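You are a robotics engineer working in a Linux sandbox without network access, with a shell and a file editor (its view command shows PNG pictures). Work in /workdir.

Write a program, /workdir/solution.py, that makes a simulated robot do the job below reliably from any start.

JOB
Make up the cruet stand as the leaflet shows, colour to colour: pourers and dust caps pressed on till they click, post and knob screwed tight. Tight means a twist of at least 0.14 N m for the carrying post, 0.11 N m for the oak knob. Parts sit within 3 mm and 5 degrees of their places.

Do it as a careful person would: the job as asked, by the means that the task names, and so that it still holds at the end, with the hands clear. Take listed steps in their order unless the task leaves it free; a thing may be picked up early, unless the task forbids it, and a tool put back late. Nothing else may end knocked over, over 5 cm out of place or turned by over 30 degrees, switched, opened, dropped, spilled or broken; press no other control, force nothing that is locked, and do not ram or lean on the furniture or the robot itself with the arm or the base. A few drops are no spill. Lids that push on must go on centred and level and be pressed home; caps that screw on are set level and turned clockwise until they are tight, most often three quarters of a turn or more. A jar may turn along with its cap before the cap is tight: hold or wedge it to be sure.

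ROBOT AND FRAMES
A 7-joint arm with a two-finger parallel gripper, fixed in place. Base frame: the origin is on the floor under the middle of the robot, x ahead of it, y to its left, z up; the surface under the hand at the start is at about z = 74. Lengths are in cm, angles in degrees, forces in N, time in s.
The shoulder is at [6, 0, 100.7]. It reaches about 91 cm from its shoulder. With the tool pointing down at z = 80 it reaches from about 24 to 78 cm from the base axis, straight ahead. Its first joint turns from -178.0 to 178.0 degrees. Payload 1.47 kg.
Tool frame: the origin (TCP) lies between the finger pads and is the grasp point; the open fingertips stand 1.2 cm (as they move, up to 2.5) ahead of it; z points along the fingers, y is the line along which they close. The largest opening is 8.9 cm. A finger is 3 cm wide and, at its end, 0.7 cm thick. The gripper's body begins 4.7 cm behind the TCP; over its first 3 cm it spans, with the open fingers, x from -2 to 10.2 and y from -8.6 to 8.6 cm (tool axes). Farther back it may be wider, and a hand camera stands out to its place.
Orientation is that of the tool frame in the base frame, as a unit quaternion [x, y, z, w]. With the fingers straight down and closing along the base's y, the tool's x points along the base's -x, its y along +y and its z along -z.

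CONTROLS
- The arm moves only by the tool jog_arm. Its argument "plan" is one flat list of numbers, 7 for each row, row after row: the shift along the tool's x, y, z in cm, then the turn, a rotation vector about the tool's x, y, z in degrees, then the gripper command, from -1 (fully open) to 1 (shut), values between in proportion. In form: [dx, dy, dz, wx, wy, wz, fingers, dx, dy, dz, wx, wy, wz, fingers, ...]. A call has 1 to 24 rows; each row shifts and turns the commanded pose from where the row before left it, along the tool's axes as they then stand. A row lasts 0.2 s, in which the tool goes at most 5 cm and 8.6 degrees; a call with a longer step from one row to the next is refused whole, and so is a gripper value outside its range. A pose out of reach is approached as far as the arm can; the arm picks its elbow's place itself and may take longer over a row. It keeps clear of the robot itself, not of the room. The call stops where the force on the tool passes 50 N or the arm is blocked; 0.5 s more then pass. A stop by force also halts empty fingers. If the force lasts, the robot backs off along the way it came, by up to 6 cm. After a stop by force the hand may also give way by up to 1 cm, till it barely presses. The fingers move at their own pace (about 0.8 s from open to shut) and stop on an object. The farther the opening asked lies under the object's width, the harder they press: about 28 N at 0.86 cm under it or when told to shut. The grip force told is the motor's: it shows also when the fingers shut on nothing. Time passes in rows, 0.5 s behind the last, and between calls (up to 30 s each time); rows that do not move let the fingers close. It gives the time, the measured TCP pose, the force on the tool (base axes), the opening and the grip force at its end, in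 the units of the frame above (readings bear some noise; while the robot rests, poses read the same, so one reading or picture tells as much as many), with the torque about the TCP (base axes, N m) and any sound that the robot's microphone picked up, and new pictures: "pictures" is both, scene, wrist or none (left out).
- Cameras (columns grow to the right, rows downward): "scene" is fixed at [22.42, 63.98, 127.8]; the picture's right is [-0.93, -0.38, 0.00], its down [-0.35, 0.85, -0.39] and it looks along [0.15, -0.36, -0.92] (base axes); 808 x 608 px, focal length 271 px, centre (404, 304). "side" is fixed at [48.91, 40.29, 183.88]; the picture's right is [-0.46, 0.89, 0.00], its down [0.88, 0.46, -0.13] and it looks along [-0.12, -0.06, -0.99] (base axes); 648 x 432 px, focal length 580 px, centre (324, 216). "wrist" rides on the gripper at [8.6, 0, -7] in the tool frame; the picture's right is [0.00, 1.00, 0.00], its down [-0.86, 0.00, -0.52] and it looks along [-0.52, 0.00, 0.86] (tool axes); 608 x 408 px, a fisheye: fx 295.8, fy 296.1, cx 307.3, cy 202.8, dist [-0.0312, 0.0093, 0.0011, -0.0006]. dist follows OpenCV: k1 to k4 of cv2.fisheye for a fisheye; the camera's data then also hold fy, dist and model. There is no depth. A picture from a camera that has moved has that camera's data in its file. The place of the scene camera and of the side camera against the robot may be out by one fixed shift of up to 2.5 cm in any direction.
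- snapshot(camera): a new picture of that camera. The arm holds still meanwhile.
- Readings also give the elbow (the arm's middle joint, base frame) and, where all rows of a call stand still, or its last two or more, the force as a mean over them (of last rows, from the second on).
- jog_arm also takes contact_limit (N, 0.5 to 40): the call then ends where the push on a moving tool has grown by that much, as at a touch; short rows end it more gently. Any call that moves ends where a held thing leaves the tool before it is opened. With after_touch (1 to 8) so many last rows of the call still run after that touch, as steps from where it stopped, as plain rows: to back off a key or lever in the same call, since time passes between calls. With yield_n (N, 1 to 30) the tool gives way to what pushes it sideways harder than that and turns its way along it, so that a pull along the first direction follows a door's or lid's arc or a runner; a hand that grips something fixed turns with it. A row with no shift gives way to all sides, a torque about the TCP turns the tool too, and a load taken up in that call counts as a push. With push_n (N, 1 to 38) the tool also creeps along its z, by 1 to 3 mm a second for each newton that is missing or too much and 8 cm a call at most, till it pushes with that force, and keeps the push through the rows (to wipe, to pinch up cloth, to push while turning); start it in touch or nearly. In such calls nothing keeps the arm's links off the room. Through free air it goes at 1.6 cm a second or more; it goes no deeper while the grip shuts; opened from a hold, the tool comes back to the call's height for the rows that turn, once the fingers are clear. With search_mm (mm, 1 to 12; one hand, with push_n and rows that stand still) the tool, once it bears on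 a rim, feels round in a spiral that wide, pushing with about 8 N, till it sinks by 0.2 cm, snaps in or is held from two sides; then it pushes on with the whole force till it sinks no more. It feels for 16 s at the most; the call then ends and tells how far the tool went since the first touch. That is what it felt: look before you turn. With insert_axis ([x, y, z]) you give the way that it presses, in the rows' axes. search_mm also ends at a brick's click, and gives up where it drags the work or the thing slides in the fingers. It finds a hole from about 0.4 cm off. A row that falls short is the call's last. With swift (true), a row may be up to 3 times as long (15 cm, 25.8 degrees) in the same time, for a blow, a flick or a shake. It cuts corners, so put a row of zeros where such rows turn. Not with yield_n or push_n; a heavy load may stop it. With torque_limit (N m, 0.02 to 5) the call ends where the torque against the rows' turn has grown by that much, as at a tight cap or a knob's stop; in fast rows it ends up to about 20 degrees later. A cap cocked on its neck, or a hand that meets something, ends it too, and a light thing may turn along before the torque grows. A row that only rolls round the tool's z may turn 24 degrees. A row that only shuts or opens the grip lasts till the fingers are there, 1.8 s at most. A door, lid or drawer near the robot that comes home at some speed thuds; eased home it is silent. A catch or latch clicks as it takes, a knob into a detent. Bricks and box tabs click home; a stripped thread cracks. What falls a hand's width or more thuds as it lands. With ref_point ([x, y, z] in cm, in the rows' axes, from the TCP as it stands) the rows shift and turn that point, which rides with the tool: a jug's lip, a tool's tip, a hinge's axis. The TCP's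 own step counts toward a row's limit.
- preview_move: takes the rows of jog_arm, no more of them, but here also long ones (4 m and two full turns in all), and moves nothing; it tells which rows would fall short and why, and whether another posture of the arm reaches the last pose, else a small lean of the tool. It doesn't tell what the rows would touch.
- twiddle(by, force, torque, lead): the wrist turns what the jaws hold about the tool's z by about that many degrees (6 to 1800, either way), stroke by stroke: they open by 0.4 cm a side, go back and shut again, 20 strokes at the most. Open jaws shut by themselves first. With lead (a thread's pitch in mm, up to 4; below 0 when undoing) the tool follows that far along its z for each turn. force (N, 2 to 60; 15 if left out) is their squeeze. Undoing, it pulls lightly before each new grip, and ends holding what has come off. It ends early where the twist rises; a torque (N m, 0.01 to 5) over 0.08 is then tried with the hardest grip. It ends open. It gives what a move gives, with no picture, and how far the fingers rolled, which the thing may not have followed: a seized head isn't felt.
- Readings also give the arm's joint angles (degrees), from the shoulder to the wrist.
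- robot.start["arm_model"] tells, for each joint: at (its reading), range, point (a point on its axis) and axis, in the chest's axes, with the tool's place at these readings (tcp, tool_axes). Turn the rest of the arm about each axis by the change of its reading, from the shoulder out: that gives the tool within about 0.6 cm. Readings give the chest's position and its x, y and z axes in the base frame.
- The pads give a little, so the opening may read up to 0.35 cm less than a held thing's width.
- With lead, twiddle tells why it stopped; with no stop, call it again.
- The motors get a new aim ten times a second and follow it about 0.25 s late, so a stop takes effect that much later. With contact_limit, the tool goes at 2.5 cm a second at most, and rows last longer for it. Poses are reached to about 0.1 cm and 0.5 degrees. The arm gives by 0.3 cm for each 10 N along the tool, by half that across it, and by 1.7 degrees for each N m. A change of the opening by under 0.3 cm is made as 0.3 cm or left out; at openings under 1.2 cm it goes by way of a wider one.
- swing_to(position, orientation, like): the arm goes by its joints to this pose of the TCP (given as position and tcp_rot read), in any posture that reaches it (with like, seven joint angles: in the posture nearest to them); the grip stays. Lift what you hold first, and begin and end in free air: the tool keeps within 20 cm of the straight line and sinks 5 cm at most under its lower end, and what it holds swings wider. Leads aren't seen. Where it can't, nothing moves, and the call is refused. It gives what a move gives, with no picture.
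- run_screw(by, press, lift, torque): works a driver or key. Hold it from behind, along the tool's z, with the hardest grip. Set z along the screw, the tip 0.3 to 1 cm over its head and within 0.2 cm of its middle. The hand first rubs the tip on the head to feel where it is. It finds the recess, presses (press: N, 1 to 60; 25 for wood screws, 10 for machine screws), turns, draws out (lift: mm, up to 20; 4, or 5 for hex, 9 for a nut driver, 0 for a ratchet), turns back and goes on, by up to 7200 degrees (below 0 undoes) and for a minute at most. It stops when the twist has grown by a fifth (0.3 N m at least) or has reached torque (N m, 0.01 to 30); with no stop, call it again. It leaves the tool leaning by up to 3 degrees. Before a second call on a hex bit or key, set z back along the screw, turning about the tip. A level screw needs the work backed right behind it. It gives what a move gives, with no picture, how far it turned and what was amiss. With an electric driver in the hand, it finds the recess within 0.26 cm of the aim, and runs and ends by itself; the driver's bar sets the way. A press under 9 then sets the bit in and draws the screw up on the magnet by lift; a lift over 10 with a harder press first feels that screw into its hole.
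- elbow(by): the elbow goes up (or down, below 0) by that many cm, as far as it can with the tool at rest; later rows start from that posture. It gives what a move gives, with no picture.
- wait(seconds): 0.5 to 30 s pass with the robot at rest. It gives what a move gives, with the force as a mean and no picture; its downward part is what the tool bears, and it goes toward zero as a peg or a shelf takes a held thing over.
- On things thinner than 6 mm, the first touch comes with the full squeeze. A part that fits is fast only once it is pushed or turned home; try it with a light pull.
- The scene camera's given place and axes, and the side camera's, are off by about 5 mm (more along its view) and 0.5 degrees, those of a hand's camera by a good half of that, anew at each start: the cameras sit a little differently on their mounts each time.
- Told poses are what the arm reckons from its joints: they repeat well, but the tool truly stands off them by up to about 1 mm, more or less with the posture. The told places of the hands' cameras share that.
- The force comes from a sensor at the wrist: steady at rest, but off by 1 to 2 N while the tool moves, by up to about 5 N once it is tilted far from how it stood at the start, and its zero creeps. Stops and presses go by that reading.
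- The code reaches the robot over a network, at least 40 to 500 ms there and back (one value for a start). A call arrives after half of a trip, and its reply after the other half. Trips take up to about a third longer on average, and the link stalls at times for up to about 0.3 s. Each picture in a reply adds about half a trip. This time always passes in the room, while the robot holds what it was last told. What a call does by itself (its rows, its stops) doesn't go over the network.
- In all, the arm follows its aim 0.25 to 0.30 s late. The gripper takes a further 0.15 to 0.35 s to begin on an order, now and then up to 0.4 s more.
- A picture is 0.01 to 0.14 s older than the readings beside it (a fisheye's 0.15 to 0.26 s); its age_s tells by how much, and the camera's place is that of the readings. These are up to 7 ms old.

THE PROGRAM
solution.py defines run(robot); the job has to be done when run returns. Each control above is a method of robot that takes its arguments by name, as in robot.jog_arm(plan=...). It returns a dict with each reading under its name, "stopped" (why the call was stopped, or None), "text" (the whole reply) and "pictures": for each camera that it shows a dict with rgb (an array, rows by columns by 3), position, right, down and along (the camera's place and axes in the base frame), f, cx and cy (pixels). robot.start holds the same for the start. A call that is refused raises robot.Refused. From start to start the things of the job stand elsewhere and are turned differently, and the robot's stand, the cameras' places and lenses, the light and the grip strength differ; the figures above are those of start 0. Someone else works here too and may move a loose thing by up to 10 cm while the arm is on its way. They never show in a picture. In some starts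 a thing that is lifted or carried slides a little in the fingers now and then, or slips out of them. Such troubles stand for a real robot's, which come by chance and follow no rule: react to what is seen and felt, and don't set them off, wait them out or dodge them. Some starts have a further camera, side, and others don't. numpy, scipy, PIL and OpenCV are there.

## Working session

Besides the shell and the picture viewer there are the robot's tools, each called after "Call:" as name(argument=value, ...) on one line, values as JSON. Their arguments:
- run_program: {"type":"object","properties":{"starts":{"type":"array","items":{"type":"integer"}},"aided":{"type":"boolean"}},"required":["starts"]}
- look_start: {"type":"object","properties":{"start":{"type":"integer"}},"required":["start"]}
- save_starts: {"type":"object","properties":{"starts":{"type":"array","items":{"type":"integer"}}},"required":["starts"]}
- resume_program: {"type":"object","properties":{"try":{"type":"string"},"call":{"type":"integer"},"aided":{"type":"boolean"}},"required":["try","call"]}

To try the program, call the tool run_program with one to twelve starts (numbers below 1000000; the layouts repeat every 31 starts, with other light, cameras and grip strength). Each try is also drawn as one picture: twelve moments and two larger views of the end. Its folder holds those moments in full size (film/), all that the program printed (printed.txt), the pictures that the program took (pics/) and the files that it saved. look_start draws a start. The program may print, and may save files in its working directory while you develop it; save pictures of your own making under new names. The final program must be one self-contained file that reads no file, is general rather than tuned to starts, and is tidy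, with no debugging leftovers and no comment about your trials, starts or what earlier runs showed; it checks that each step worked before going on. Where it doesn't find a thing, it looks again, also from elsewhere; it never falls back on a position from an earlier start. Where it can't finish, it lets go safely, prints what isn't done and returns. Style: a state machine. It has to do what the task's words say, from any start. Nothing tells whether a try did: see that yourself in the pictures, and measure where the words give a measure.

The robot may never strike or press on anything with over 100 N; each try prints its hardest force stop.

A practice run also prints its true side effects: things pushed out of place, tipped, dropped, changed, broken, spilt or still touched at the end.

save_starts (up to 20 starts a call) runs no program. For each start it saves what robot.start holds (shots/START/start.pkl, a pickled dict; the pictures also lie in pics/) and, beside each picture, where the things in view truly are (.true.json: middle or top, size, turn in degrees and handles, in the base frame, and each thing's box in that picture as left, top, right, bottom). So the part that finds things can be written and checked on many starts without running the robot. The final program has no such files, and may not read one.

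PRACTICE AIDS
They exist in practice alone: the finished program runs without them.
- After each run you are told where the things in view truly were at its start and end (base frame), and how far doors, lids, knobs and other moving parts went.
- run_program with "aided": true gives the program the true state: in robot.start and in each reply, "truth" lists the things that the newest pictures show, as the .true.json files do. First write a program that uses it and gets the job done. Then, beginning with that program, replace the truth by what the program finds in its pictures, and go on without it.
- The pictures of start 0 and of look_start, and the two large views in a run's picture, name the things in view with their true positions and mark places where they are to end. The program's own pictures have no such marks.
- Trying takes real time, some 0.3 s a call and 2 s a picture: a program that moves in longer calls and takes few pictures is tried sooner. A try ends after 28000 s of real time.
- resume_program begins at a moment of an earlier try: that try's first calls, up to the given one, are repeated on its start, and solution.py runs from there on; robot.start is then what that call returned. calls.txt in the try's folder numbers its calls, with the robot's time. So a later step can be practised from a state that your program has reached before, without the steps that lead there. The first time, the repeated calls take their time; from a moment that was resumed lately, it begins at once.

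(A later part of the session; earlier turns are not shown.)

```bash
cd /workdir && cat src/e_table.py src/f_arm.py
```

```text
# ---------------------------------------------------------------- what is on the table

class Table:
    """Where the base, the rack, the leaflet and the parts are, as last seen."""

    def __init__(self):
        self.base = self.rack = self.leaflet = self.held = None
        self.sides = (0.0, 0.0)
        self.homes, self.first_views = [], []
        self.chance = np.random.default_rng(0)
        self.parts = [Part(POST), *(Part(kind, colour) for kind in (CRUET, COLLAR, POURER, CAP) for colour in COLOURS),
                      Part(KNOB)]

    def of(self, kind, colour=None):
        return next(p for p in self.parts if p.kind is kind and p.colour == colour)

    def waiting(self, *kinds):
        """The parts of these kinds that are neither fitted nor held."""
        return [p for p in self.parts if p.kind in kinds and not p.fitted and p is not self.held]

    def due(self):
        """The kind of part that the leaflet asks for next, or None."""
        return next((p.kind for p in self.parts if not p.fitted), None)

    def column(self, part):
        """The part and all others that belong over the same spot of the base."""
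        return [p for p in self.parts if p is part or (p.fitted and p.colour == part.colour)]

    def place_for(self, part):
        """Where the part's foot is to end."""
        well = turn(self.base[2] * UP) @ WELLS[part.colour] if part.colour else 0
        return at_height(self.base, part.kind.seat) + well

    def at_place(self, part):
        """Whether the part is in or on its place, though it may not be home."""
        place = self.place_for(part)
        return gap(part.foot, place) < 1.5 and part.foot[2] > place[2] - 0.5

    def furniture(self, sunk=0.0):
        """The blocks of the base and the rack."""
        blocks = [block(self.base, 0, BASE_TOP - sunk, (8.7, 8.7), self.base[2])]
        if self.rack is not None:
            blocks.append(block(self.rack + 9.5 * heading(self.rack[2]), 0, 77.1 - sunk, (12.1, 2.8), self.rack[2]))
        return blocks

    def blocks(self, skip=(), sunk=0.0):
        return self.furniture(sunk) + [block for p in self.parts if p.foot is not None and p not in (self.held, *skip)
                                       for block in p.blocks()]

    def walls(self, points):
        """From each point to the leaflet or the wall behind it."""
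        foot, angle = self.leaflet
        depth, aside = (points - foot) @ heading(angle), (points - foot) @ heading(angle + 90)
        before = ((points[..., 2] - TABLE) * LEAFLET_SLOPE - depth) / math.hypot(1, LEAFLET_SLOPE)
        sheet = np.hypot(np.maximum(before, 0), np.maximum(abs(aside) - 21.5, 0))
        return np.minimum(sheet, 18 - depth)

    def bounds(self, points):
        """The same, with the two ends of the work place."""
        aside = (points - self.leaflet[0]) @ heading(self.leaflet[1] + 90)
        return np.min([self.walls(points), aside - self.sides[0], self.sides[1] - aside], 0)

    def clearance(self, points):
        """From each point to all that is in the way."""
        return np.minimum(distance(self.blocks(), points), self.bounds(points))

    def space(self, width, load=(), skip=(), sunk=0.0):
        return Space(self.blocks(skip, sunk), self.bounds, width, load)

    def shows(self, view, point, skip=()):
        """Whether a point is within reach and no known thing hides it."""
        sight = point + np.arange(0, 25, 0.7)[:, None] * unit(view.origin - point)
        return (20 < gap(point, SHOULDER) < 92 and self.walls(sight[:6]).min() > 0
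                and distance(self.blocks(skip), sight).min() > 0)

    def free_spots(self):
        """Clear spots, best first. They lie between places where parts stood, and so on the table."""
        spots = np.array([a + share * (b - a) for a, b in itertools.combinations(self.homes, 2)
                          for share in (0.25, 0.5, 0.75)])
        clear = self.clearance(spots)
        inwards = spots @ heading(self.leaflet[1])
        score = (np.minimum(clear, 12) + np.minimum(inwards - inwards.min(), 12)
                 - 0.3 * abs(np.linalg.norm((spots - SHOULDER)[:, :2], axis=1) - 52))
        chosen = []
        for i in np.argsort(-score):
            if clear[i] > 4 and azimuth(spots[i]) < MAST_AZIMUTH and all(gap(spots[i], s) > 6 for s in chosen):
                chosen.append(spots[i])
        return chosen

    def move_base(self, base):
        """Takes the base's new place and, if it has really moved, that of all that stands on it."""
        moved = gap(base, self.base) > 0.4 or abs(wrap(base[2] - self.base[2])) > 3
        for part in self.parts:
            if part.fitted and moved:
                arm = part.foot - at_height(self.base, 0)
                part.foot = at_height(base, 0) + turn((base[2] - self.base[2]) * UP) @ arm
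        self.base = base

    def see_base(self, view):
        """Checks the base's place in a picture; tells whether it was seen."""
        for attempt in range(2):
            guess = spot_base(view) if attempt else self.base
            if guess is not None:
                reaches = (7, 4, 2) if attempt else (4, 2, 2)
                base, found = settle(lambda p: rings(view, p), guess, [0.5, 0.5, 2], reaches)
                if np.sort(found)[-3:].mean() > 0.3:
                    self.move_base(base)
                    return True
        return False

    def see_rack(self, views):
        """Finds the rack, and so the post, by the row of pourers; tells whether it was seen."""
        inside = [p for p in self.waiting(POURER, POST) if p.racked]
        pourers = [p for p in inside if p.kind is POURER]

        def slotted(part, rack):
            return part.at(at_height(rack + RACK[part.colour] * heading(rack[2]), part.kind.rest))

        def fit(guess):
            rack, found = settle(lambda r: [slotted(p, r).item(view) for p in pourers for view in views],
                                 guess, [0.4, 0.4, 2], (4, 2))
            return np.sort(found.reshape(len(pourers), -1))[:, -2:].mean(), rack

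        score, rack = fit(self.rack) if self.rack is not None and pourers else (0, None)
        for view in views if score < POURER.likeness else ():
            row = [(RACK[p.colour], seen.foot) for p in pourers
                   for seen, found in spot(p, view, lambda point, _: self.shows(view, point, inside)) if found > 0.25]
            for (a, first), (b, second) in itertools.product(row, row):
                if (b > a or len(pourers) == 1) and abs(gap(first, second) - (b - a)) < 0.6:
                    yaw = bearing(second - first) if b > a else self.rack[2]
                    score, rack = max((score, rack), fit(at_height(first - a * heading(yaw), yaw)), key=lambda f: f[0])
            if score > 1.3 * POURER.likeness:
                break
        if score >= POURER.likeness:
            self.rack = rack
            for part in inside:
                part.adopt(slotted(part, rack))
        return score >= POURER.likeness

    def see_part(self, part, views, near=None):
        """Searches the pictures for a loose part, anywhere or near a point; tells whether it was seen."""
        sightings = []
        # From afar, a collar has nearly the outline of the knob.
        doubles = [p.foot for p in self.waiting(COLLAR) if p.foot is not None and part.kind is KNOB]

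        def plausible(point, floor):
            return ((near is None or gap(point, near) < 14) and self.shows(view, point, [part])
                    and all(gap(point, foot) > 3 for foot in doubles)
                    and (floor == TABLE or distance(self.furniture(), at_height(point, TABLE)) == 0)
                    and (part.astray or all(gap(point, seen.foot) > 0.8 for seen, _ in sightings)))

        for view in views:
            for guess, found in spot(part, view, plausible):
                if found > 0.8 * part.kind.likeness:
                    seen, _ = locate(guess, views, 0.3, float(guess.raised))
                    sightings.append((seen, agreement(seen, views)))
        sightings = [(seen, score - 0.01 * max(gap(seen.foot, self.base) - 25, 0)) for seen, score in sightings
                     if score > part.kind.likeness]
        if sightings:
            part.adopt(max(sightings, key=lambda sighting: sighting[1])[0])
        return bool(sightings)

    def refine_post(self, views, middles, ups, blur):
        """Rates poses of the post and varies the best less and less; gives the last score, middle and axis."""
        lying, half = ups[0, 2] < 1, POST.length / 2
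        heights, radii = np.array([*((h, 0.65) for h in range(0, 17, 2)), (17, 1.15), (19.2, 1.15)]).T
        while blur > 0.025:
            posts = middles[:, None] + (heights[:, None] - half) * ups[:, None]
            floors = np.where(distance(self.furniture(), posts * [1, 1, 0]) > 0, TABLE, BASE_TOP) + radii
            sunk = (floors if lying else TABLE) - posts[..., 2]
            middles = middles + np.maximum(sunk.max(1, keepdims=True), 0) * UP
            feet = middles - half * ups
            scores = sum(shows_post(view, feet, ups, blur) for view in views) / max(len(views), 3)
            if lying:
                # Edges that were there at the start belong to other things.
                scores -= np.mean([shows_post(view, feet, ups, blur) for view in self.first_views], 0).clip(0)
            scores *= (self.bounds(middles) > 1) & (np.minimum(middles, feet)[:, 2] < TABLE + 6)
            # Of poses that look alike, it rests in the lowest.
            ranks = np.argsort(0.003 / blur * middles[:, 2] - scores)
            found = scores[ranks[0]], middles[ranks[0]], ups[ranks[0]]
            best = np.resize(ranks[:int(400 * blur)], 1000)
            shifts, slides, swings = self.chance.normal(size=(3, 1000, 3)) * np.linspace(0, blur, 1000)[:, None]
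            middles = middles[best] + shifts * [2, 2, 4] + lying * 12 * slides[:, :1] * ups[best]
            ups = unit(ups[best] + lying * swings * [0.2, 0.2, 0.4])
            blur *= 0.8 if lying else 0.65
        return found

    def see_post(self, post, views, near=None):
        """Searches the pictures for the post, which has no colour, among random poses; tells whether it was seen."""
        middles = self.chance.choice(self.homes if near is None else [at_height(near, TABLE)], 20000)
        middles += self.chance.uniform(-18, 18, middles.shape) * [1, 1, 0]
        lying = self.refine_post(views, middles, unit(self.chance.normal(size=middles.shape) * [1, 1, 0.15]), 0.3)
        turned = self.refine_post(views, lying[1] + np.outer(range(-6, 7), lying[2]), np.tile(-lying[2], (13, 1)), 0.2)
        standing = self.refine_post(views, middles[::2], np.tile(UP, (10000, 1)), 0.3)
        score, middle, up = max(lying, turned, standing, key=lambda found: found[0])
        tilt, yaw = math.degrees(math.acos(up[2])), bearing(up)
        if abs(tilt - POST.tilts[1]) < 2.5 and middle[2] < TABLE + 1.5:
            tilt, middle = POST.tilts[1], at_height(middle, TABLE + 0.95)      # flat on the table
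        if score > POST.likeness:
            post.adopt(post.at(middle - POST.length / 2 * tipped(tilt, yaw)[:, 2], tilt, yaw))
        return score > POST.likeness

    def see_astray(self, part, views, near=None):
        """The same, for a part that may have fallen."""
        known, part.astray = part.astray, True
        seen = bool(views) and (self.see_part if part.shape else self.see_post)(part, views, near)
        part.astray = known or seen
        return seen

    def confirm(self, part, views):
        """Fits a part where it is thought to be; tells whether the pictures show it there."""
        rack_seen = part.racked and self.see_rack(views)
        if not part.shape:
            return rack_seen
        seen, found = locate(part, views, 0.2 if part.racked else 0.4)
        if found.max() > part.kind.likeness:
            part.adopt(seen)
        return found.max() > part.kind.likeness

    def identify(self, views):
        """Finds the parts whose places aren't known, the large ones first."""
        for kind in (CRUET, POURER, POST, COLLAR, KNOB, CAP):
            for part in self.waiting(kind):
                if part.foot is None and part.racked:
                    self.see_rack(views)
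                elif part.foot is None:
                    (self.see_part if part.shape else self.see_post)(part, views)

    def fence(self, margin):
        """Widens the work place to this margin beyond the outermost parts."""
        foot, angle = self.leaflet
        aside = (np.array([SHOULDER] + [p.foot for p in self.parts if p.foot is not None]) - foot) @ heading(angle + 90)
        self.sides = (min(self.sides[0], aside.min() - margin), max(self.sides[1], aside.max() + margin))

    def update(self, view):
        """Follows the parts that stand on the table in a new picture."""
        unseen = []
        for part in self.waiting(CRUET, KNOB, COLLAR, CAP):
            if part.foot is not None and not part.astray:
                seen, found = locate(part, [view])
                if found[0] <= part.kind.likeness:
                    unseen.append(part)
                elif np.linalg.norm(seen.foot - view.origin) < 30 or gap(seen.foot, part.foot) > 0.5:
                    part.adopt(seen)
        for part in unseen:
            self.see_part(part, [view], part.foot)


# ---------------------------------------------------------------- the arm

class Arm:
    """Moves the hand through poses and keeps the latest readings."""

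    def __init__(self, robot):
        self.robot = robot
        self.fingers = -1.0
        self.fix = np.zeros(6)
        self.heard = ""
        self.elbow_right = False
        self.take(robot.start)

    def take(self, reply):
        """Takes over the readings of a reply."""
        self.reply = reply
        self.position = np.array(reply["position"], float)
        self.axes = Rotation.from_quat(reply["tcp_rot"]).as_matrix()
        self.width, self.push = reply["width"], reply["ft_force"][2]
        self.joints = np.array(reply["joint angles"], float)
        self.heard += str(reply.get("heard") or "")
        self.fell_short = "out of reach" in reply["text"]
        twist = azimuth(self.position) - bearing(self.axes[:, 1]) - 90
        pitch = math.degrees(math.asin(self.axes[2, 0]))
        self.pose = pose_at(self.position, self.joints[6] + wrap(twist - self.joints[6]), pitch)
        return reply

    def jog(self, rows, pictures="none", **options):
        """Runs rows of six numbers; tells whether they ran to their end."""
        for begin in range(0, len(rows), 24):
            plan = [float(v) for row in rows[begin:begin + 24] for v in (*row, self.fingers)]
            shown = pictures if begin + 24 >= len(rows) else "none"
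            if self.take(self.robot.jog_arm(plan=plan, pictures=shown, **options))["stopped"] or self.fell_short:
                return False
        return True

    def follow(self, corners, step=4.0, rest=0, **options):
        """Goes straight from corner to corner, then rests for some rows."""
        rows, pose, place, axes = [], self.pose, self.position, self.axes
        for corner in corners:
            if np.allclose(corner, pose):
                continue
            rows += [np.zeros(6)] * bool(rows)
            for pose in between(pose, corner, step):
                spin = Rotation.from_matrix(axes.T @ tool_axes(pose)).as_rotvec(degrees=True)
                count = math.ceil(np.linalg.norm(spin) / 8.5 + 1e-9)
                for _ in range(count):
                    rows.append([*(pose[:3] - place) @ axes / count, *spin / count])
                    axes = axes @ turn(spin / count)
                place = pose[:3]
        return self.jog(rows + [np.zeros(6)] * rest, **options)

    def rise(self, by):
        self.follow([raised(self.pose, by)], 1.2)

    def tug(self, by, free):
        """Rises a little. If the pull grows well beyond the free reading, it comes back and tells so."""
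        start = self.position
        for step in (0.35, by - 0.35):
            self.jog([[*step / 2 * UP @ self.axes, 0, 0, 0]] * 2 + [np.zeros(6)])
            if self.push < free - 5:
                self.jog([[*(start - self.position) @ self.axes, 0, 0, 0], np.zeros(6)])
                return True
        return False

    def trim(self, pose, tip=np.zeros(3), within=0.05):
        """Corrects the pose until a point that rides with the tool is in its place."""
        for _ in range(3):
            miss = pose[:3] + tool_axes(pose) @ tip - self.position - self.axes @ tip
            if np.linalg.norm(miss[:2]) < within and abs(miss[2]) < 2 * within:
                break
            self.jog([[*miss @ self.axes, 0, 0, 0], np.zeros(6)])

    def set_fingers(self, width, now=True):
        self.fingers = float(np.clip(1 - 2 * width / OPEN, -1, 1))
        if now:
            self.jog([np.zeros(6)])

    def bear_down(self, most):
        """Presses straight down in small steps, up to a force; tells whether something clicked."""
        start = self.position
        for _ in range(14):
            if "snap" in self.heard or self.push > most or self.position[2] < start[2] - 0.6:
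                break
            step = at_height(start - self.position, -0.2)
            self.jog([[*step @ self.axes / 2, 0, 0, 0]] * 2 + [np.zeros(6)])
        return "snap" in self.heard

    def ease(self):
        """Backs off until the hand no longer presses down."""
        start = self.position
        for _ in range(4):
            if self.push < 4 or self.position[2] > start[2] + 0.1:
                break
            self.jog([[*at_height(start - self.position, 0.035 * self.push) @ self.axes, 0, 0, 0], np.zeros(6)])

    def look(self):
        """The picture that came with the last move, or a new one."""
        pictures = self.reply.pop("pictures", None) or {}
        if "wrist" not in pictures:
            pictures = self.robot.snapshot(camera="wrist")["pictures"]
        return View(pictures["wrist"], self.fix)

    def swing_elbow(self, right=False):
        """Brings the elbow upright, or out to the right; the hand must be in free air."""
        like = np.array([azimuth(self.position), self.joints[1], 0, self.joints[3], 0, self.joints[5], self.pose[3]])
        if right:
            like[1] = 45
            like += (-45, 0, 80, 0, -45, 0, 10)
        self.elbow_right = right
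        try:
            self.take(self.robot.swing_to(position=self.reply["position"], orientation=self.reply["tcp_rot"],
                                          like=like.tolist()))
        except self.robot.Refused:
            self.take(self.robot.elbow(by=15))
```

```bash
cd /workdir && cat src/g_grip.py
```

```text
# ---------------------------------------------------------------- ways to hold a part

TWISTS = np.arange(-130.0, 131.0, 10.0)
PITCHES = (0, 4, 8, 12, 16, 20, 25, 30, 35, 40)
ODD_PITCHES = (-30, -25, -20, -10, 0, 10, 20, 35, 50, 60)     # from end to end of what the table allows
SLACK = 1.8            # by how much the fingers open wider than a part
DETOUR = 16            # the cost of setting a part down to take it again


@dataclass
class Grip:
    """How a part lies in the hand."""

    kind: Kind
    waist: np.ndarray      # in the tool's frame
    pitch: float           # of the hand when the part is upright
    tilt: float = 0        # of the part towards the camera's side, as it was taken
    width: float = 0
    sure: bool = True

    @classmethod
    def planned(cls, kind, pitch=0, tilt=0):
        """The grip at this pitch, with the part's waist in the middle of the pads."""
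        depth = min(kind.width / 2 - 0.15, 1.2) if tilt % 180 else kind.waist - kind.hold
        s, c = abs(math.sin(math.radians(pitch))), math.cos(math.radians(pitch))
        chord = min(depth / max(s, 1e-6), 3)
        waist = [math.copysign(1.5 - chord / 2, -pitch), 0, FINGERTIP - (depth - chord / 2 * s) / c]
        grip = cls(kind, np.array(waist), pitch + tilt, tilt, kind.width)
        if kind is CRUET and tilt:
            # Its neck would twist out of the pads, so a cruet that lies is taken round its middle.
            grip.waist, grip.width = grip.waist + 6.5 * grip.up, 2 * kind.shape.radius
        return grip

    @property
    def up(self):
        return turn([0, -self.pitch, 0]) @ -UP

    @property
    def foot(self):
        return self.waist - self.kind.waist * self.up

    @property
    def balls(self):
        """Balls in the tool's frame that cover the part, even if it has slid down."""
        return [(*self.foot + (height - slide) * self.up, radius)
                for height, radius in self.kind.balls for slide in ((0,) if self.sure else (0, 2, 4))]

    @property
    def stances(self):
        """The tilts at which the part can be set down from this grip, best first."""
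        tilts = [side * tilt for tilt in self.kind.tilts for side in (1, -1)] if self.sure else []
        tilts = [t for t in tilts if ODD_PITCHES[0] - 2 < self.pitch - t < ODD_PITCHES[-1] + 2]
        return [*dict.fromkeys(tilts + [self.tilt])]

    def poses(self, waist, twists, tilt=0):
        """The hand's poses with the part's waist at this point."""
        poses = np.array([pose_at(waist, twist, self.pitch - tilt) for twist in twists])
        for _ in range(3):
            poses[:, :3] = waist - tool_axes(poses) @ self.waist
        return poses

    def pose(self, foot, twist):
        """The hand's pose with the part upright on this point."""
        return self.poses(foot + self.kind.waist * UP, [twist])[0]


@dataclass
class Pick:
    """A plan to take a part."""

    cost: float
    grip: Grip
    twist: float
    opening: float

    def pose(self, part):
        return self.grip.poses(part.waist, [self.twist], self.grip.tilt)[0]


def drawn_back(poses, kind):
    """The poses with the fingers drawn back from over a part."""
    back = np.zeros_like(poses)
    back[..., :3] = max(6.0, kind.length - kind.hold + 2.6) * tool_axes(poses)[..., 2]
    return poses - back


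def over_table(poses):
    """How high the fingertips' lower corners are over the table."""
    axes = tool_axes(poses)
    return poses[..., 2] + FINGERTIP * axes[..., 2, 2] - 1.5 * abs(axes[..., 2, 0]) - TABLE


class Planner:
    """Chooses grips and twists that leave the arm room."""

    def __init__(self, table):
        self.table = table
        self.barred = np.zeros((0, 5))

    def bar(self, pose):
        """Keeps later plans away from a pose that the arm didn't get to."""
        self.barred = np.vstack([self.barred, pose])

    def best(self, space, poses, kind, lift, liked=0.0, bonus=0.0):
        """The cost and the pose, among these, with the most room to come, to go and to lift a part."""
        back = drawn_back(poses, kind)
        rooms = bonus + np.min([space.room(p) for p in (poses, (poses + back) / 2, back, raised(poses, lift))], 0)
        barred = np.all(abs(poses[:, None] - self.barred) < (15, 15, 15, 15, 6), 2).any(1)
        costs = 3 / np.clip(rooms, 0.1, 2.5) + (abs(poses[:, 3] - liked) + abs(poses[:, 3])) / 250
        costs[(rooms < MARGIN) | barred | (abs(poses[:, 3]) > TWISTS.max())] = np.inf
        return costs.min(), poses[costs.argmin()]

    def fit(self, part, grip, liked=0.0):
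        """The cost and the twist to put a part in its place."""
        kind = part.kind
        if not (grip.sure and LEAST_PITCH < grip.pitch < MOST_PITCH and grip.width < kind.width + 1):
            return np.inf, liked
        space = self.table.space(kind.width + SLACK, skip=self.table.column(part))
        poses = grip.poses(self.table.place_for(part) + kind.waist * UP, TWISTS)
        cost, pose = self.best(space, poses, kind, kind.entry - kind.seat + 2.0, liked)
        return cost, pose[3]

    def pick(self, part):
        """The best way to take a part, if possible such that it can go straight on.

        Where there is too little room, the fingers open less and may brush against small loose parts.
        """
        table, kind = self.table, part.kind
        skip = table.column(part) if table.at_place(part) else [part]
        small = [p for p in table.waiting(COLLAR, POURER, CAP, KNOB) if not p.racked]
        width = Grip.planned(kind, 0, part.tilt).width
        for slack, ignored, bonus in ((SLACK, [], 0.0), (0.8, small, 0.5)):
            space = table.space(width + slack, skip=skip + ignored, sunk=0.8 * part.raised)
            pitches, picks = ODD_PITCHES if part.tilt else PITCHES + ODD_PITCHES[:4] * (bonus > 0), []
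            for pitch, tilt in itertools.product(pitches, {part.tilt, -part.tilt}):
                grip = Grip.planned(kind, pitch, tilt)
                twists = [wrap(azimuth(part.waist) - part.yaw + 180 * (tilt < 0))] if part.lies else TWISTS
                onward, liked = self.fit(part, grip)
                cost, pose = self.best(space, grip.poses(part.waist, twists, tilt), kind, part.lift, liked, bonus)
                cost += min(onward, DETOUR + abs(grip.stances[0]) / 5) + abs(pitch) / 8
                picks.append(Pick(cost, grip, pose[3], width + slack))
            best = min(picks, key=lambda pick: pick.cost)
            if best.cost < np.inf:
                break
        return best

    def parking(self, part, grip):
        """Where to set a part down so that it is best taken again: the hand's pose and the part as it will rest."""
        kind, options = part.kind, []
        space = self.table.space(grip.width + SLACK)
        for tilt, spot in itertools.product(grip.stances, self.table.free_spots()[:6]):
            waist = spot + (kind.foot_height(tilt) + kind.waist * math.cos(math.radians(tilt))) * UP
            poses = grip.poses(waist, TWISTS, tilt)
            poses[:, 2] += np.maximum(0.1 - over_table(poses), 0)
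            for some in np.array_split(poses, 9 if tilt % 180 else 1):
                cost, pose = self.best(space, some, kind, 5.0)
                yaw = azimuth(pose) - pose[3] + 180 * (tilt < 0)
                rest = part.at(waist - kind.waist * tipped(abs(tilt), yaw)[:, 2], abs(tilt), yaw)
                if cost < np.inf and self.table.clearance(np.linspace(rest.foot, waist, 8)).min() > kind.body[0][0]:
                    options.append((self.pick(rest).cost, pose, rest))
            if any(cost < DETOUR for cost, _, _ in options):
                break
        if not options:
            raise Trouble(f"no room to set down {part}")
        return min(options, key=lambda option: option[0])[1:]

    def dragging(self, part):
        """How to draw a boxed-in part aside with the shut fingers: the hand's pose, and the shift.

        The fingers bear on the part's top, or behind a pourer's flange.
        """
        table, options = self.table, []
        if part.kind in (POST, CRUET, POURER) and not part.lies:
            raise Trouble(f"no room to take {part}")
        top = at_height(part.waist, max(block[3] for block in part.blocks()))
        space, others = table.space(0, skip=[part]), table.blocks(skip=[part])
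        poses = np.vstack([Grip(part.kind, np.array([-1.5 * np.sign(pitch), 0, FINGERTIP]), pitch).poses(top, TWISTS)
                           for pitch in (0, 15, -15, 30, -30)])
        angles = (0, 20, -20, 180, 160, 200) if part.lies else range(0, 360, 30)
        for angle, length in itertools.product(angles, (3, 6, 10)):
            steps = np.outer(np.linspace(0, length, 6), heading(part.yaw + angle))
            clear = np.minimum(distance(others, part.waist + steps), table.walls(part.waist + steps))
            starts = shifted(poses, -2.0 * (part.kind is POURER) * unit(steps[-1]))
            rooms = np.min([space.room(shifted(starts, step)) for step in steps], 0)
            if clear.min() > min(clear[0], 3) - 0.2 and rooms.max() > 0:
                cost = min(self.pick(part.at(part.foot + 0.8 * steps[-1], part.tilt, part.yaw)).cost, 60)
                scores = np.minimum(rooms, 1) * (1 - abs(starts[:, 4]) / 100 - abs(starts[:, 3]) / 1000)
                options.append((cost + length / 2 - min(clear[-1], 4), starts[scores.argmax()], steps[-1]))
        if not options:
            raise Trouble(f"no room to take {part}")
        return min(options, key=lambda option: option[0])[1:]

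    def pushing(self, part, top, liked):
        """The pose with the shut fingers on a point, or None."""
        poses = np.array([pose_at(top + FINGERTIP * UP, twist) for twist in TWISTS])
        cost, pose = self.best(self.table.space(0, skip=self.table.column(part)), poses, part.kind, 3.0, liked)
        return pose if cost < np.inf else None
```

```bash
cd /workdir && cat src/h_job.py
```

```text
# ---------------------------------------------------------------- the job

# Bearing from the base's, distance from the shoulder and pitch, for a look at the whole work place.
LOOKOUTS = ((0, 46, 35), (32, 46, 35), (28, 35, 15), (-8, 35, 15), (-42, 35, 15), (-32, 46, 35))
# Steps aside, nearest first, for a part that comes down on a rim.
HOPS = sorted((0.14 * np.array([i + j % 2 / 2, 0.87 * j]) for i in range(-4, 5) for j in range(-2, 3)),
              key=lambda hop: math.hypot(hop[0] / 1.4, hop[1]))[:21]


class Job:
    """The state machine. Each state is a method that returns the next one."""

    def __init__(self, robot):
        self.robot, self.arm, self.table = robot, Arm(robot), Table()
        self.planner = Planner(self.table)
        self.part = self.pick = self.grip = self.twist = self.target = None
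        self.offsets = {}
        self.tries = Counter()

    def run(self):
        """Goes from state to state, and tells at the end what isn't done."""
        state = self.survey
        while state:
            try:
                state = state()
            except Slipped:
                state = self.slipped
            except (Trouble, self.robot.Refused) as trouble:
                if isinstance(trouble, Stuck) and len(self.planner.barred) < 20:
                    state = {self.take: self.approach, self.insert: self.carry}.get(state, state)
                else:
                    print(f"Stopping: {trouble}")
                    state = None if state == self.finish else self.finish
        for part in self.table.parts:
            if not part.fitted:
                print(f"Not done: {part}")

    def count(self, what, limit):
        """Counts another go at something with the present part."""
        self.tries[self.part, what] += 1
        if self.tries[self.part, what] > limit:
            raise Trouble(f"{self.part}: too many goes to {what}")
        return self.tries[self.part, what]

    # ---- moving

    def space(self):
        if self.table.held:
            return self.table.space(self.grip.width, self.grip.balls)
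        return self.table.space(max(self.arm.width, (1 - self.arm.fingers) * OPEN / 2))

    def move(self, goal, **options):
        """Goes to a pose by a clear way, low if it carries something; tells whether it got there."""
        arm, held = self.arm, self.table.held
        ways = (self.space().way(arm.pose, goal, 0.1 if held else 0.0, margin) for margin in (2.0, 1.0, 0.5))
        way = next(filter(None, ways), None)
        arrived = way is not None and arm.follow(way, 3.0 if held else 4.5, rest=2, **options)
        self.feel()
        if way is not None and arm.reply["stopped"]:
            arm.rise(5)
        return arrived

    def set_elbow(self, right=False):
        """Changes the arm's posture, high above the table."""
        point = at_height(SHOULDER + 56 * heading(min(azimuth(self.arm.pose), 92)), 108)
        if not self.move(pose_at(point, *self.arm.pose[3:]) if self.table.held else pose_at(point)):
            self.arm.rise(max(106 - self.arm.position[2], 0))
        self.arm.swing_elbow(right)
        self.feel()

    def face(self, point):
        """Brings the elbow to where it belongs for work at a point."""
        right = azimuth(point) > MAST_AZIMUTH
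        if right != self.arm.elbow_right or (not right and abs(self.arm.joints[2]) > 35):
            self.set_elbow(right)

    def travel(self, goal, **options):
        """Goes to a pose, in another posture if the present one doesn't reach it."""
        for go in range(3):
            if self.move(goal, **options):
                return
            if go == 2 or not self.arm.fell_short:
                break
            self.set_elbow(azimuth(goal) > 75 and not self.arm.elbow_right)
        self.planner.bar(goal)
        raise Stuck("the arm doesn't get to where it has to go")

    # ---- looking

    def look_from(self, pose):
        self.travel(pose, pictures="wrist")
        return self.arm.look()

    def vantage(self, pose, point, margin=MARGIN):
        """This pose, or one higher or further back, from which the camera sees a point at a slant."""
        back = -heading(azimuth(pose) - pose[3])
        poses = np.array([pose_at(pose[:3] + shift * back + up * UP, *pose[3:])
                          for up in (0, 4, 8, 12, 17, 22) for shift in range(0, 17, 2)])
        sight = point - poses[:, :3] - tool_axes(poses) @ CAMERA
        x, _, z = np.einsum("ni,nij->jn", sight, tool_axes(poses))
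        good = (np.hypot(*sight.T[:2]) > 5.5) & (-z < x) & (x < 0.05 * z) & (self.space().room(poses) > margin)
        return poses[good.argmax()]

    def look_at(self, point, twists=(-120, -40, 40, 120)):
        """Pictures of a point from several sides, each taken when it is asked for. A held cruet stays upright."""
        pitches = [self.grip.pitch] if self.table.held and self.part.kind is CRUET else [0, 30]
        for twist in twists:
            over = point + 11 * UP - 2 * heading(azimuth(point) - twist)
            poses = np.array([self.vantage(pose_at(over, twist, pitch), point, 2.5) for pitch in pitches])
            for pose in poses[self.space().room(poses) > 2.5][:1]:
                if self.move(pose, pictures="wrist"):
                    yield self.arm.look()

    def look_round(self, middle, shift=0):
        """Pictures of the whole work place, from above all that stands there."""
        views = []
        self.arm.set_fingers(OPEN, now=False)
        for angle, radius, pitch in LOOKOUTS:
            angle += middle + shift
            beyond = max(angle - MAST_AZIMUTH, 0)
            point = SHOULDER + (radius + shift / 3) * heading(angle - beyond)
            self.arm.follow([pose_at(at_height(point, 108), -1.5 * beyond, pitch)], 4.5, rest=2, pictures="wrist")
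            if self.arm.reply["stopped"]:
                raise Trouble(f"the arm was stopped: {self.arm.reply['stopped']}")
            views.append(self.arm.look())
        return [views[i] for i in (0, 1, 5, 2, 3, 4)]

    def see_held(self, view):
        """Whether the part lies in the fingers as it was taken. Its middle also shows where the camera sits."""
        arm, kind = self.arm, self.part.kind
        if not kind.shape or (kind.shape.painted and gap(view.origin, self.held_foot()) < 7):
            return True
        tilt, yaw = self.grip.pitch - arm.pose[4], bearing(arm.axes[:, 1]) + 90

        def scene(p):
            waist = arm.position + arm.axes @ (self.grip.waist + p[:3])
            return [self.part.at(waist - kind.waist * tipped(tilt + p[3], yaw)[:, 2], tilt + p[3], yaw).item(view)]

        change, (found,) = settle(scene, np.zeros(4), [0.4, 0.1, 0.6, 6], (10, 6, 3, 2))
        if found > 0.45:
            arm.fix = arm.fix - [0.6 * change[1], 0, 0, 0, 0, 0]
            view.correct(arm.fix)
        return found > 0.2 * kind.likeness

    def aim(self, view):
        """Where the part's foot has to go, by the base and what already stands in its well."""
        target = self.table.place_for(self.part)
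        below = [p for p in self.table.column(self.part) if p.fitted]
        if not below:
            return target
        guide = below[-1] if below[-1].kind is POURER else below[0]
        if guide.kind is not POST:
            seen, found = locate(guide, [view], 0.2)
            if found[0] > 0.7 * guide.kind.likeness:
                guide.adopt(seen)
        return at_height(guide.foot, target[2])

    def sits(self, views):
        """Whether the pictures show a cruet or a collar down in its place."""
        part = self.part
        seen, found = locate(part, views, 0.3, 0.5)
        return found.max() > 0.6 * part.kind.likeness and abs(seen.foot - part.foot).max() < 0.45

    # ---- holding

    def held_foot(self):
        return self.arm.position + self.arm.axes @ self.grip.foot

    def feel(self):
        """Makes sure that what the hand holds is still there."""
        left = "left the tool" in str(self.arm.reply.get("stopped"))
        if self.table.held and (left or abs(self.arm.width - self.grip.width) > 0.28):
            raise Slipped

    def let_go(self, opening=None):
        """Opens the fingers and draws back for a look."""
        kind = self.part.kind
        self.arm.ease()
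        self.arm.set_fingers(max(opening or kind.width + SLACK, self.arm.width))
        self.table.held = None
        self.arm.follow([drawn_back(self.arm.pose, kind)], 2.0, rest=2, pictures="wrist")
        return self.arm.look()

    def set_down(self):
        """Lowers the part until it touches, and lets go."""
        self.arm.follow([raised(self.arm.pose, 0.05 - over_table(self.arm.pose))], 0.25, contact_limit=3)
        self.let_go(self.grip.width + SLACK)

    # ---- states

    def survey(self):
        """Finds the base, the leaflet and the parts, and how the camera sits on the hand."""
        arm, table = self.arm, self.table
        guesses = [spot_base(View(picture)) for picture in self.robot.start["pictures"].values()]
        middles = [azimuth(guess) for guess in guesses if guess is not None][:1]
        arm.follow([pose_at(at_height(SHOULDER + 38 * heading(azimuth(arm.pose)), 112), arm.pose[3])])
        for middle in middles + [azimuth(arm.pose) + 40, 90]:
            arm.follow([pose_at(at_height(SHOULDER + 52 * heading(min(middle, 92)), 110))], 4.5)
            arm.swing_elbow()
            views = self.look_round(middle)
            guesses = [guess for guess in map(spot_base, views) if guess is not None]
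            if guesses and abs(azimuth(guesses[0]) - middle) > 20:
                views = self.look_round(azimuth(guesses[0]))
            if guesses:
                break
        else:
            raise Trouble("the base wasn't found")
        table.base, arm.fix, _ = calibrate(views, guesses[0])
        table.leaflet = spot_leaflet(views[:3], table.base)
        table.identify(views)
        table.fence(12.5)
        views += self.look_at(at_height(table.base, BASE_TOP))
        table.base, arm.fix, _ = calibrate(views, table.base)
        for view in views:
            view.correct(arm.fix)
        for part in table.parts:
            part.foot = None
        table.identify(views)
        table.fence(12.5)
        table.first_views = views[:6]
        table.homes = [at_height(place, TABLE) for place in (table.base, *(p.foot for p in table.parts))
                       if place is not None]
        return self.choose

    def search(self):
        """Looks over the whole work place for the part, from other places each time."""
        part, table = self.part, self.table
        go = self.count("find it", 7)
        self.set_elbow()
        views = self.look_round(azimuth(table.base), (0, 12, -9, 6, -4, 9, -12)[go - 1])
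        for view in views:
            table.update(view)
        table.identify(views)
        if part.foot is None and not part.astray and go > 1:
            table.see_astray(part, views)
        table.fence(8)
        # A fallen part gets a closer look, but every other time the sighting from afar has to do.
        return self.inspect if part.astray and part.foot is not None and go % 2 else self.choose

    def inspect(self):
        """Looks from several sides at where the part should be, to see where and how it rests."""
        part, table = self.part, self.table
        self.count("see how it rests", 12)
        expected, placed = replace(part), table.at_place(part)
        self.face(part.waist)
        self.arm.set_fingers(OPEN, now=False)
        views = list(self.look_at(part.waist))
        if views and placed and part.kind in (CRUET, COLLAR) and self.sits(views):
            part.fitted = True
            return self.choose
        undisturbed = views and not (placed or part.astray) and table.confirm(part, views)
        seen = undisturbed or table.see_astray(part, views, part.waist)
        if seen and (gap(part.waist, expected.waist) > 0.8 or part.kind is not table.due()):
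            return self.choose
        if seen or placed:
            self.pick = self.planner.pick(part)
            return self.take
        part.foot = None
        return self.search

    def choose(self):
        """Takes up the next step of the leaflet, beginning with the part that is easiest to get at."""
        due = self.table.due()
        if due is None:
            return self.finish
        for self.part in self.table.parts:
            if self.part.foot is None and (self.part.kind is due or self.tries[self.part, "find it"] < 2):
                return self.search
        # One that has fallen on the stand goes first, before the others box it in.
        self.part = min(self.table.waiting(due),
                        key=lambda part: self.planner.pick(part).cost - 100 * (part.astray and part.raised))
        return self.approach

    def approach(self):
        """Goes over the part and sees that it is still there."""
        part, table = self.part, self.table
        self.count("reach it", 14)
        expected, self.pick = replace(part), self.planner.pick(part)
        if self.pick.cost == np.inf:
            return self.drag
        self.face(part.waist)
        self.arm.set_fingers(self.pick.opening, now=False)
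        pose = drawn_back(self.pick.pose(part), part.kind)
        view = self.look_from(self.vantage(pose, part.foot + 6 * UP) if part.kind is CRUET else pose)
        table.update(view)
        table.fence(8)
        if not table.confirm(part, [view]):
            return self.inspect
        self.pick.twist -= part.lies * wrap(part.yaw - expected.yaw)
        return self.approach if gap(part.waist, expected.waist) > 0.8 else self.take

    def take(self):
        """Grips the part and lifts it clear."""
        arm, part, pick = self.arm, self.part, self.pick
        if pick.cost == np.inf:
            return self.drag
        pose = pick.pose(part)
        back = drawn_back(pose, part.kind)
        arm.set_fingers(pick.opening, now=False)
        if np.any(abs(arm.pose - back) > (1.2, 1.2, 1.2, 12, 3)):
            self.travel(back)
        if arm.follow([back, pose], 2.0, contact_limit=5) or arm.pose[2] < pose[2] + 0.4:
            arm.trim(pose, within=0.07)
            arm.set_fingers(0)
        if abs(arm.width - pick.grip.width) > 0.3:
            self.let_go(pick.opening)
            if self.count("grip it", 8) > 1:
                self.planner.bar(pose)
            if self.table.at_place(part):
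                part.foot, part.astray = at_height(part.foot, TABLE), True
            part.astray = not part.racked
            return self.inspect
        self.grip = replace(pick.grip, waist=(part.waist - arm.position) @ arm.axes * [1, 0, 1],
                            pitch=arm.pose[4] + pick.grip.tilt, width=arm.width, sure=part.tilt in part.kind.tilts)
        self.table.held, self.twist = part, pick.twist
        if part.kind.torque and self.table.at_place(part) and arm.tug(0.7, arm.push):
            return self.screw
        arm.rise(part.lift)
        self.feel()
        return self.carry

    def drag(self):
        """Draws a part that is boxed in to where the fingers get round it."""
        arm, part = self.arm, self.part
        self.count("get at it", 5)
        pose, shift = self.planner.dragging(part)
        arm.set_fingers(0, now=False)
        self.travel(raised(pose, 2.0))
        arm.trim(raised(pose, 2.0))
        touched = not arm.follow([raised(pose, -min(over_table(pose) + 0.2, 1.8))], 0.15, contact_limit=2.5)
        if touched and arm.pose[2] < pose[2] + 0.8:
            arm.follow([], rest=4, push_n=4)
            arm.follow([shifted(arm.pose, shift)], 0.5, push_n=4)
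            part.foot, part.astray = part.foot + shift, True
        arm.rise(2)
        return self.inspect

    def carry(self):
        """Brings the part over its place, and looks at both."""
        part, table = self.part, self.table
        self.count("bring it", 14)
        cost, self.twist = self.planner.fit(part, self.grip, self.twist)
        if cost == np.inf:
            return self.park
        place = table.place_for(part)
        well = at_height(place, BASE_TOP)
        views = self.look_at(well, (self.twist, -120, -40, 40, 120))
        if abs(self.grip.pitch) < 18:
            over = self.grip.pose(at_height(place, part.kind.entry + 2), self.twist)
            views = itertools.chain([self.look_from(over)], views)
        for view in views:
            if not self.see_held(view):
                self.grip.sure = False
                return self.park
            table.update(view)
            if table.see_base(view):
                break
        else:
            raise Trouble("the base wasn't found")
        if gap(table.place_for(part), place) > 0.8:
            return self.carry
        self.target = self.aim(view)
        return self.insert

    def insert(self):
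        """Lowers the part into its place; if it stands on a rim, tries again a little to the side."""
        arm, part, kind = self.arm, self.part, self.part.kind
        over = self.grip.pose(at_height(self.target, kind.entry + 2), self.twist)
        if np.any(abs(arm.pose - over) > (1.2, 1.2, 1.2, 5, 3)):
            self.travel(over)
        across = np.array([unit(arm.axes[:, 0] * [1, 1, 0]), arm.axes[:, 1]])
        habit, rim, free = (kind.name, round(self.grip.pitch / 30)), kind.entry, arm.push
        for hop in HOPS:
            offset = self.offsets.get(habit, 0) + hop
            above = self.grip.pose(at_height(self.target + offset @ across, rim + 0.3), self.twist)
            if arm.follow([above], 1.0, rest=1, contact_limit=4):
                arm.trim(above, self.grip.foot)
            arm.heard = ""
            steps = [0.07] * 10 + [(kind.entry - kind.seat + 0.2) / 14] * 14
            touched = not arm.jog([[*-step * UP @ arm.axes, 0, 0, 0] for step in steps], contact_limit=2.5)
            self.feel()
            if not touched:
                break
            reached = self.held_foot()[2]
            rim = max(rim, reached)
            if reached < rim - 0.4 * (kind.entry - kind.seat) or arm.tug(rim + 0.35 - reached, free):
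                self.offsets[habit] = offset - 0.3 * hop
                part.adopt(part.at(self.target))
                part.astray = False
                return self.screw if kind.torque else self.press if kind.clicks else self.check
        arm.rise(over[2] - arm.pose[2])
        return self.carry if self.count("get it in", 5) % 2 else self.park

    def press(self):
        """Pushes the part home as it is held."""
        return self.check if self.arm.bear_down(0.8 * self.arm.reply["gripper_force"]) else self.push

    def push(self):
        """Pushes the part home with the shut fingers on its top."""
        arm, kind = self.arm, self.part.kind
        if self.table.held:
            self.let_go()
        top = self.planner.pushing(self.part, at_height(self.target, kind.seat + kind.length), arm.pose[3])
        if top is None:
            return self.inspect
        arm.set_fingers(0, now=False)
        self.travel(raised(top, 3.0))
        arm.trim(raised(top, 3.0))
        arm.follow([raised(top, -0.5)], 0.3, contact_limit=4)
        if arm.bear_down(32) or (arm.push > 32 and abs(arm.position[2] - top[2]) < 0.5):
            return self.check
        self.let_go()
        return self.inspect

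    def screw(self):
        """Takes the part squarely and turns it until it is tight."""
        arm, kind = self.arm, self.part.kind
        arm.ease()
        arm.set_fingers(kind.width + 1.0)
        self.table.held = None
        pose = Grip.planned(kind).pose(at_height(self.part.foot, kind.seat + kind.turns * kind.lead / 10), arm.pose[3])
        arm.follow([pose], 1.0, rest=1)
        arm.trim(pose)
        rolled = 0
        for _ in range(4):
            reply = arm.take(self.robot.twiddle(by=1200, force=15, torque=kind.torque, lead=kind.lead))
            rolled += reply["fingers rolled"]
            if "torque asked for" in reply["text"]:
                if rolled > 0.6 * 360 * kind.turns:
                    self.target = at_height(arm.position, kind.seat)
                    return self.check
                # Tight so soon, it is cocked on its thread.
                arm.take(self.robot.twiddle(by=-rolled - 360, force=30, lead=-kind.lead))
                break
        self.count("screw it tight", 3)
        self.let_go()
        return self.inspect

    def check(self):
        """Lets go and sees that the part sits in its place, unless a click or the twist has told so."""
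        part = self.part
        view = self.let_go()
        part.foot = at_height(self.target, part.kind.seat)
        part.fitted = part.kind not in (CRUET, COLLAR) or self.sits([view])
        if not part.fitted:
            return self.inspect
        self.table.update(view)
        return self.choose

    def park(self):
        """Sets the part down on a clear spot, to take it again with a better grip."""
        part = self.part
        self.count("set it down", 8)
        pose, rest = self.planner.parking(part, self.grip)
        self.travel(raised(pose, 1.5 if self.grip.sure else 5.0))
        self.set_down()
        part.adopt(rest)
        part.astray = True
        return self.inspect

    def slipped(self):
        """Finds out whether the part has only moved in the fingers or has left them."""
        arm, part = self.arm, self.part
        self.count("keep hold of it", 8)
        arm.jog([np.zeros(6)] * 3)
        if arm.width > 0.4:
            self.grip.sure, self.grip.width = False, arm.width
            arm.rise(3)
            return self.park
        self.table.held = None
        place = self.table.place_for(part)
        part.adopt(part.at(place if gap(self.held_foot(), place) < 1.5 else at_height(self.held_foot(), TABLE)))
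        part.astray = not self.table.at_place(part)
        arm.set_fingers(self.pick.opening)
        arm.rise(5)
        return self.inspect

    def finish(self):
        """Sets down what the hand holds and takes it clear of everything."""
        arm = self.arm
        if self.table.held:
            with suppress(Slipped, Trouble):
                self.move(raised(self.planner.parking(self.part, self.grip)[0], 5.0))
            self.set_down()
        home = pose_at(at_height(SHOULDER + 38 * heading(azimuth(arm.pose)), 112), arm.pose[3])
        if self.table.leaflet is None or not self.move(home):
            arm.rise(max(home[2] - arm.position[2], 0))


def run(robot):
    Job(robot).run()
```

```bash
cd /workdir && ls runs/054_start130 | head -20; ls runs/054_start130/pics | head -30; cat tmp/meas.py; ls tmp | head -150; cat build* 2>/dev/null | head -30; ls
```

```text
calls.txt
film
film.png
pics
printed.txt
solution.py
000_scene.json
000_scene.png
000_side.json
000_side.png
000_wrist.json
000_wrist.png
006_wrist.json
006_wrist.png
007_wrist.json
007_wrist.png
009_wrist.json
009_wrist.png
010_wrist.json
010_wrist.png
011_wrist.json
011_wrist.png
013_wrist.json
013_wrist.png
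016_wrist.json
016_wrist.png
017_wrist.json
017_wrist.png
018_wrist.json
018_wrist.png
020_wrist.json
020_wrist.png
021_wrist.json
021_wrist.png
028_wrist.json
028_wrist.png
import sys,glob,json,cv2,numpy as np
exec(open('/workdir/solution.py').read())
np.set_printoptions(suppress=True,precision=2,linewidth=200)
def pic(f):
    d=json.load(open(f[:-4]+'.json')); d['rgb']=cv2.imread(f)[...,::-1]; return d
for d in sorted(glob.glob(f'/workdir/runs/{sys.argv[1]}_*')):
    fs=sorted(glob.glob(d+'/pics/*_wrist.png')); vs=[View(pic(f)) for f in fs[1:11]]
    g=[b for b in map(spot_base,vs) if b is not None][0]
    base,fix,_=calibrate(vs,g)
    T=Table(); T.base=base
    last=[View(pic(f),fix) for f in fs[-4:]]
    T.see_base(last[-1])
    out=[]
    for p in T.parts:
        if p.kind in(CAP,KNOB):
            p.foot=T.place_for(p); s,f=locate(p,last[-1:] if p.kind is KNOB else last,0.3,0.5)
            out.append(f"{p.colour or 'knob'} {(s.foot-p.foot)*10} {f.max():.1f}")
    calls=[l.split() for l in open(d+'/calls.txt') if l[0].isdigit()]
    print(d.split('start')[1],'pics',len(fs),'twiddles',sum(c[3]=='twiddle' for c in calls),'|',' | '.join(out))
a.png
a123.png
a130.png
c1.py
c2.py
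c3.py
cr.py
cr2.py
e1.py
e2.py
e3.py
e50.py
e51.py
e52.py
end042.png
ends.png
ends.py
exp_post.py
expd.py
fd.py
final_v1.py
final_v2.py
g45.py
g_job_old.py
hk.py
hook_stop.py
hook_tall.py
ins.py
ins2.py
k1.py
k2.py
k3.py
k4.py
k5.py
kn.py
lf.py
m1.png
meas.py
meas2.py
o.png
opt.py
opt2.py
pe.py
pe2.py
pf.py
pnew.py
post.png
posts.pkl
pset.py
pt.py
pu.py
s.py
sc45.py
sheet.py
sheet_053_start107.png
sheet_053_start113.png
sheet_053_start115.png
sheet_054_start120.png
sheet_054_start122.png
sheet_054_start123.png
sheet_054_start125.png
sheet_054_start128.png
sheet_054_start130.png
sp.py
sp2.py
sp3.py
sp4.py
sp5.py
src_before
src_v2
src_v3
src_v4
src_v5
stop.py
v1.py
v2.py
v45.py
w1.py
w2.py
w3.py
w4.py
w5.py
w6.py
w7.py
w8.py
w9.py
x.py
x1.py
x2.py
x3.py
z45.py
#!/bin/bash
cd /workdir; cat src/[a-z]_*.py $1 > solution.py; python -c "import ast;ast.parse(open('/workdir/solution.py').read())"; wc -l solution.py
bias.py
build.sh
cal.py
dbg.py
dev.py
dims.py
drops.py
ed.py
exp1.py
exp_drop.py
fix0.npy
fix3.npy
fixes.pkl
held.py
hook_drop.py
hook_slip.py
leaf.py
lib0.py
maps.pkl
mkfix.py
offline.py
p
pics
resume.py
runs
s.sh
shots
sm.py
solution.py
src
src_v1
st2.py
start0
stats.py
t1.py
t2.py
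t3.py
t4.py
tmp
tools.py
```

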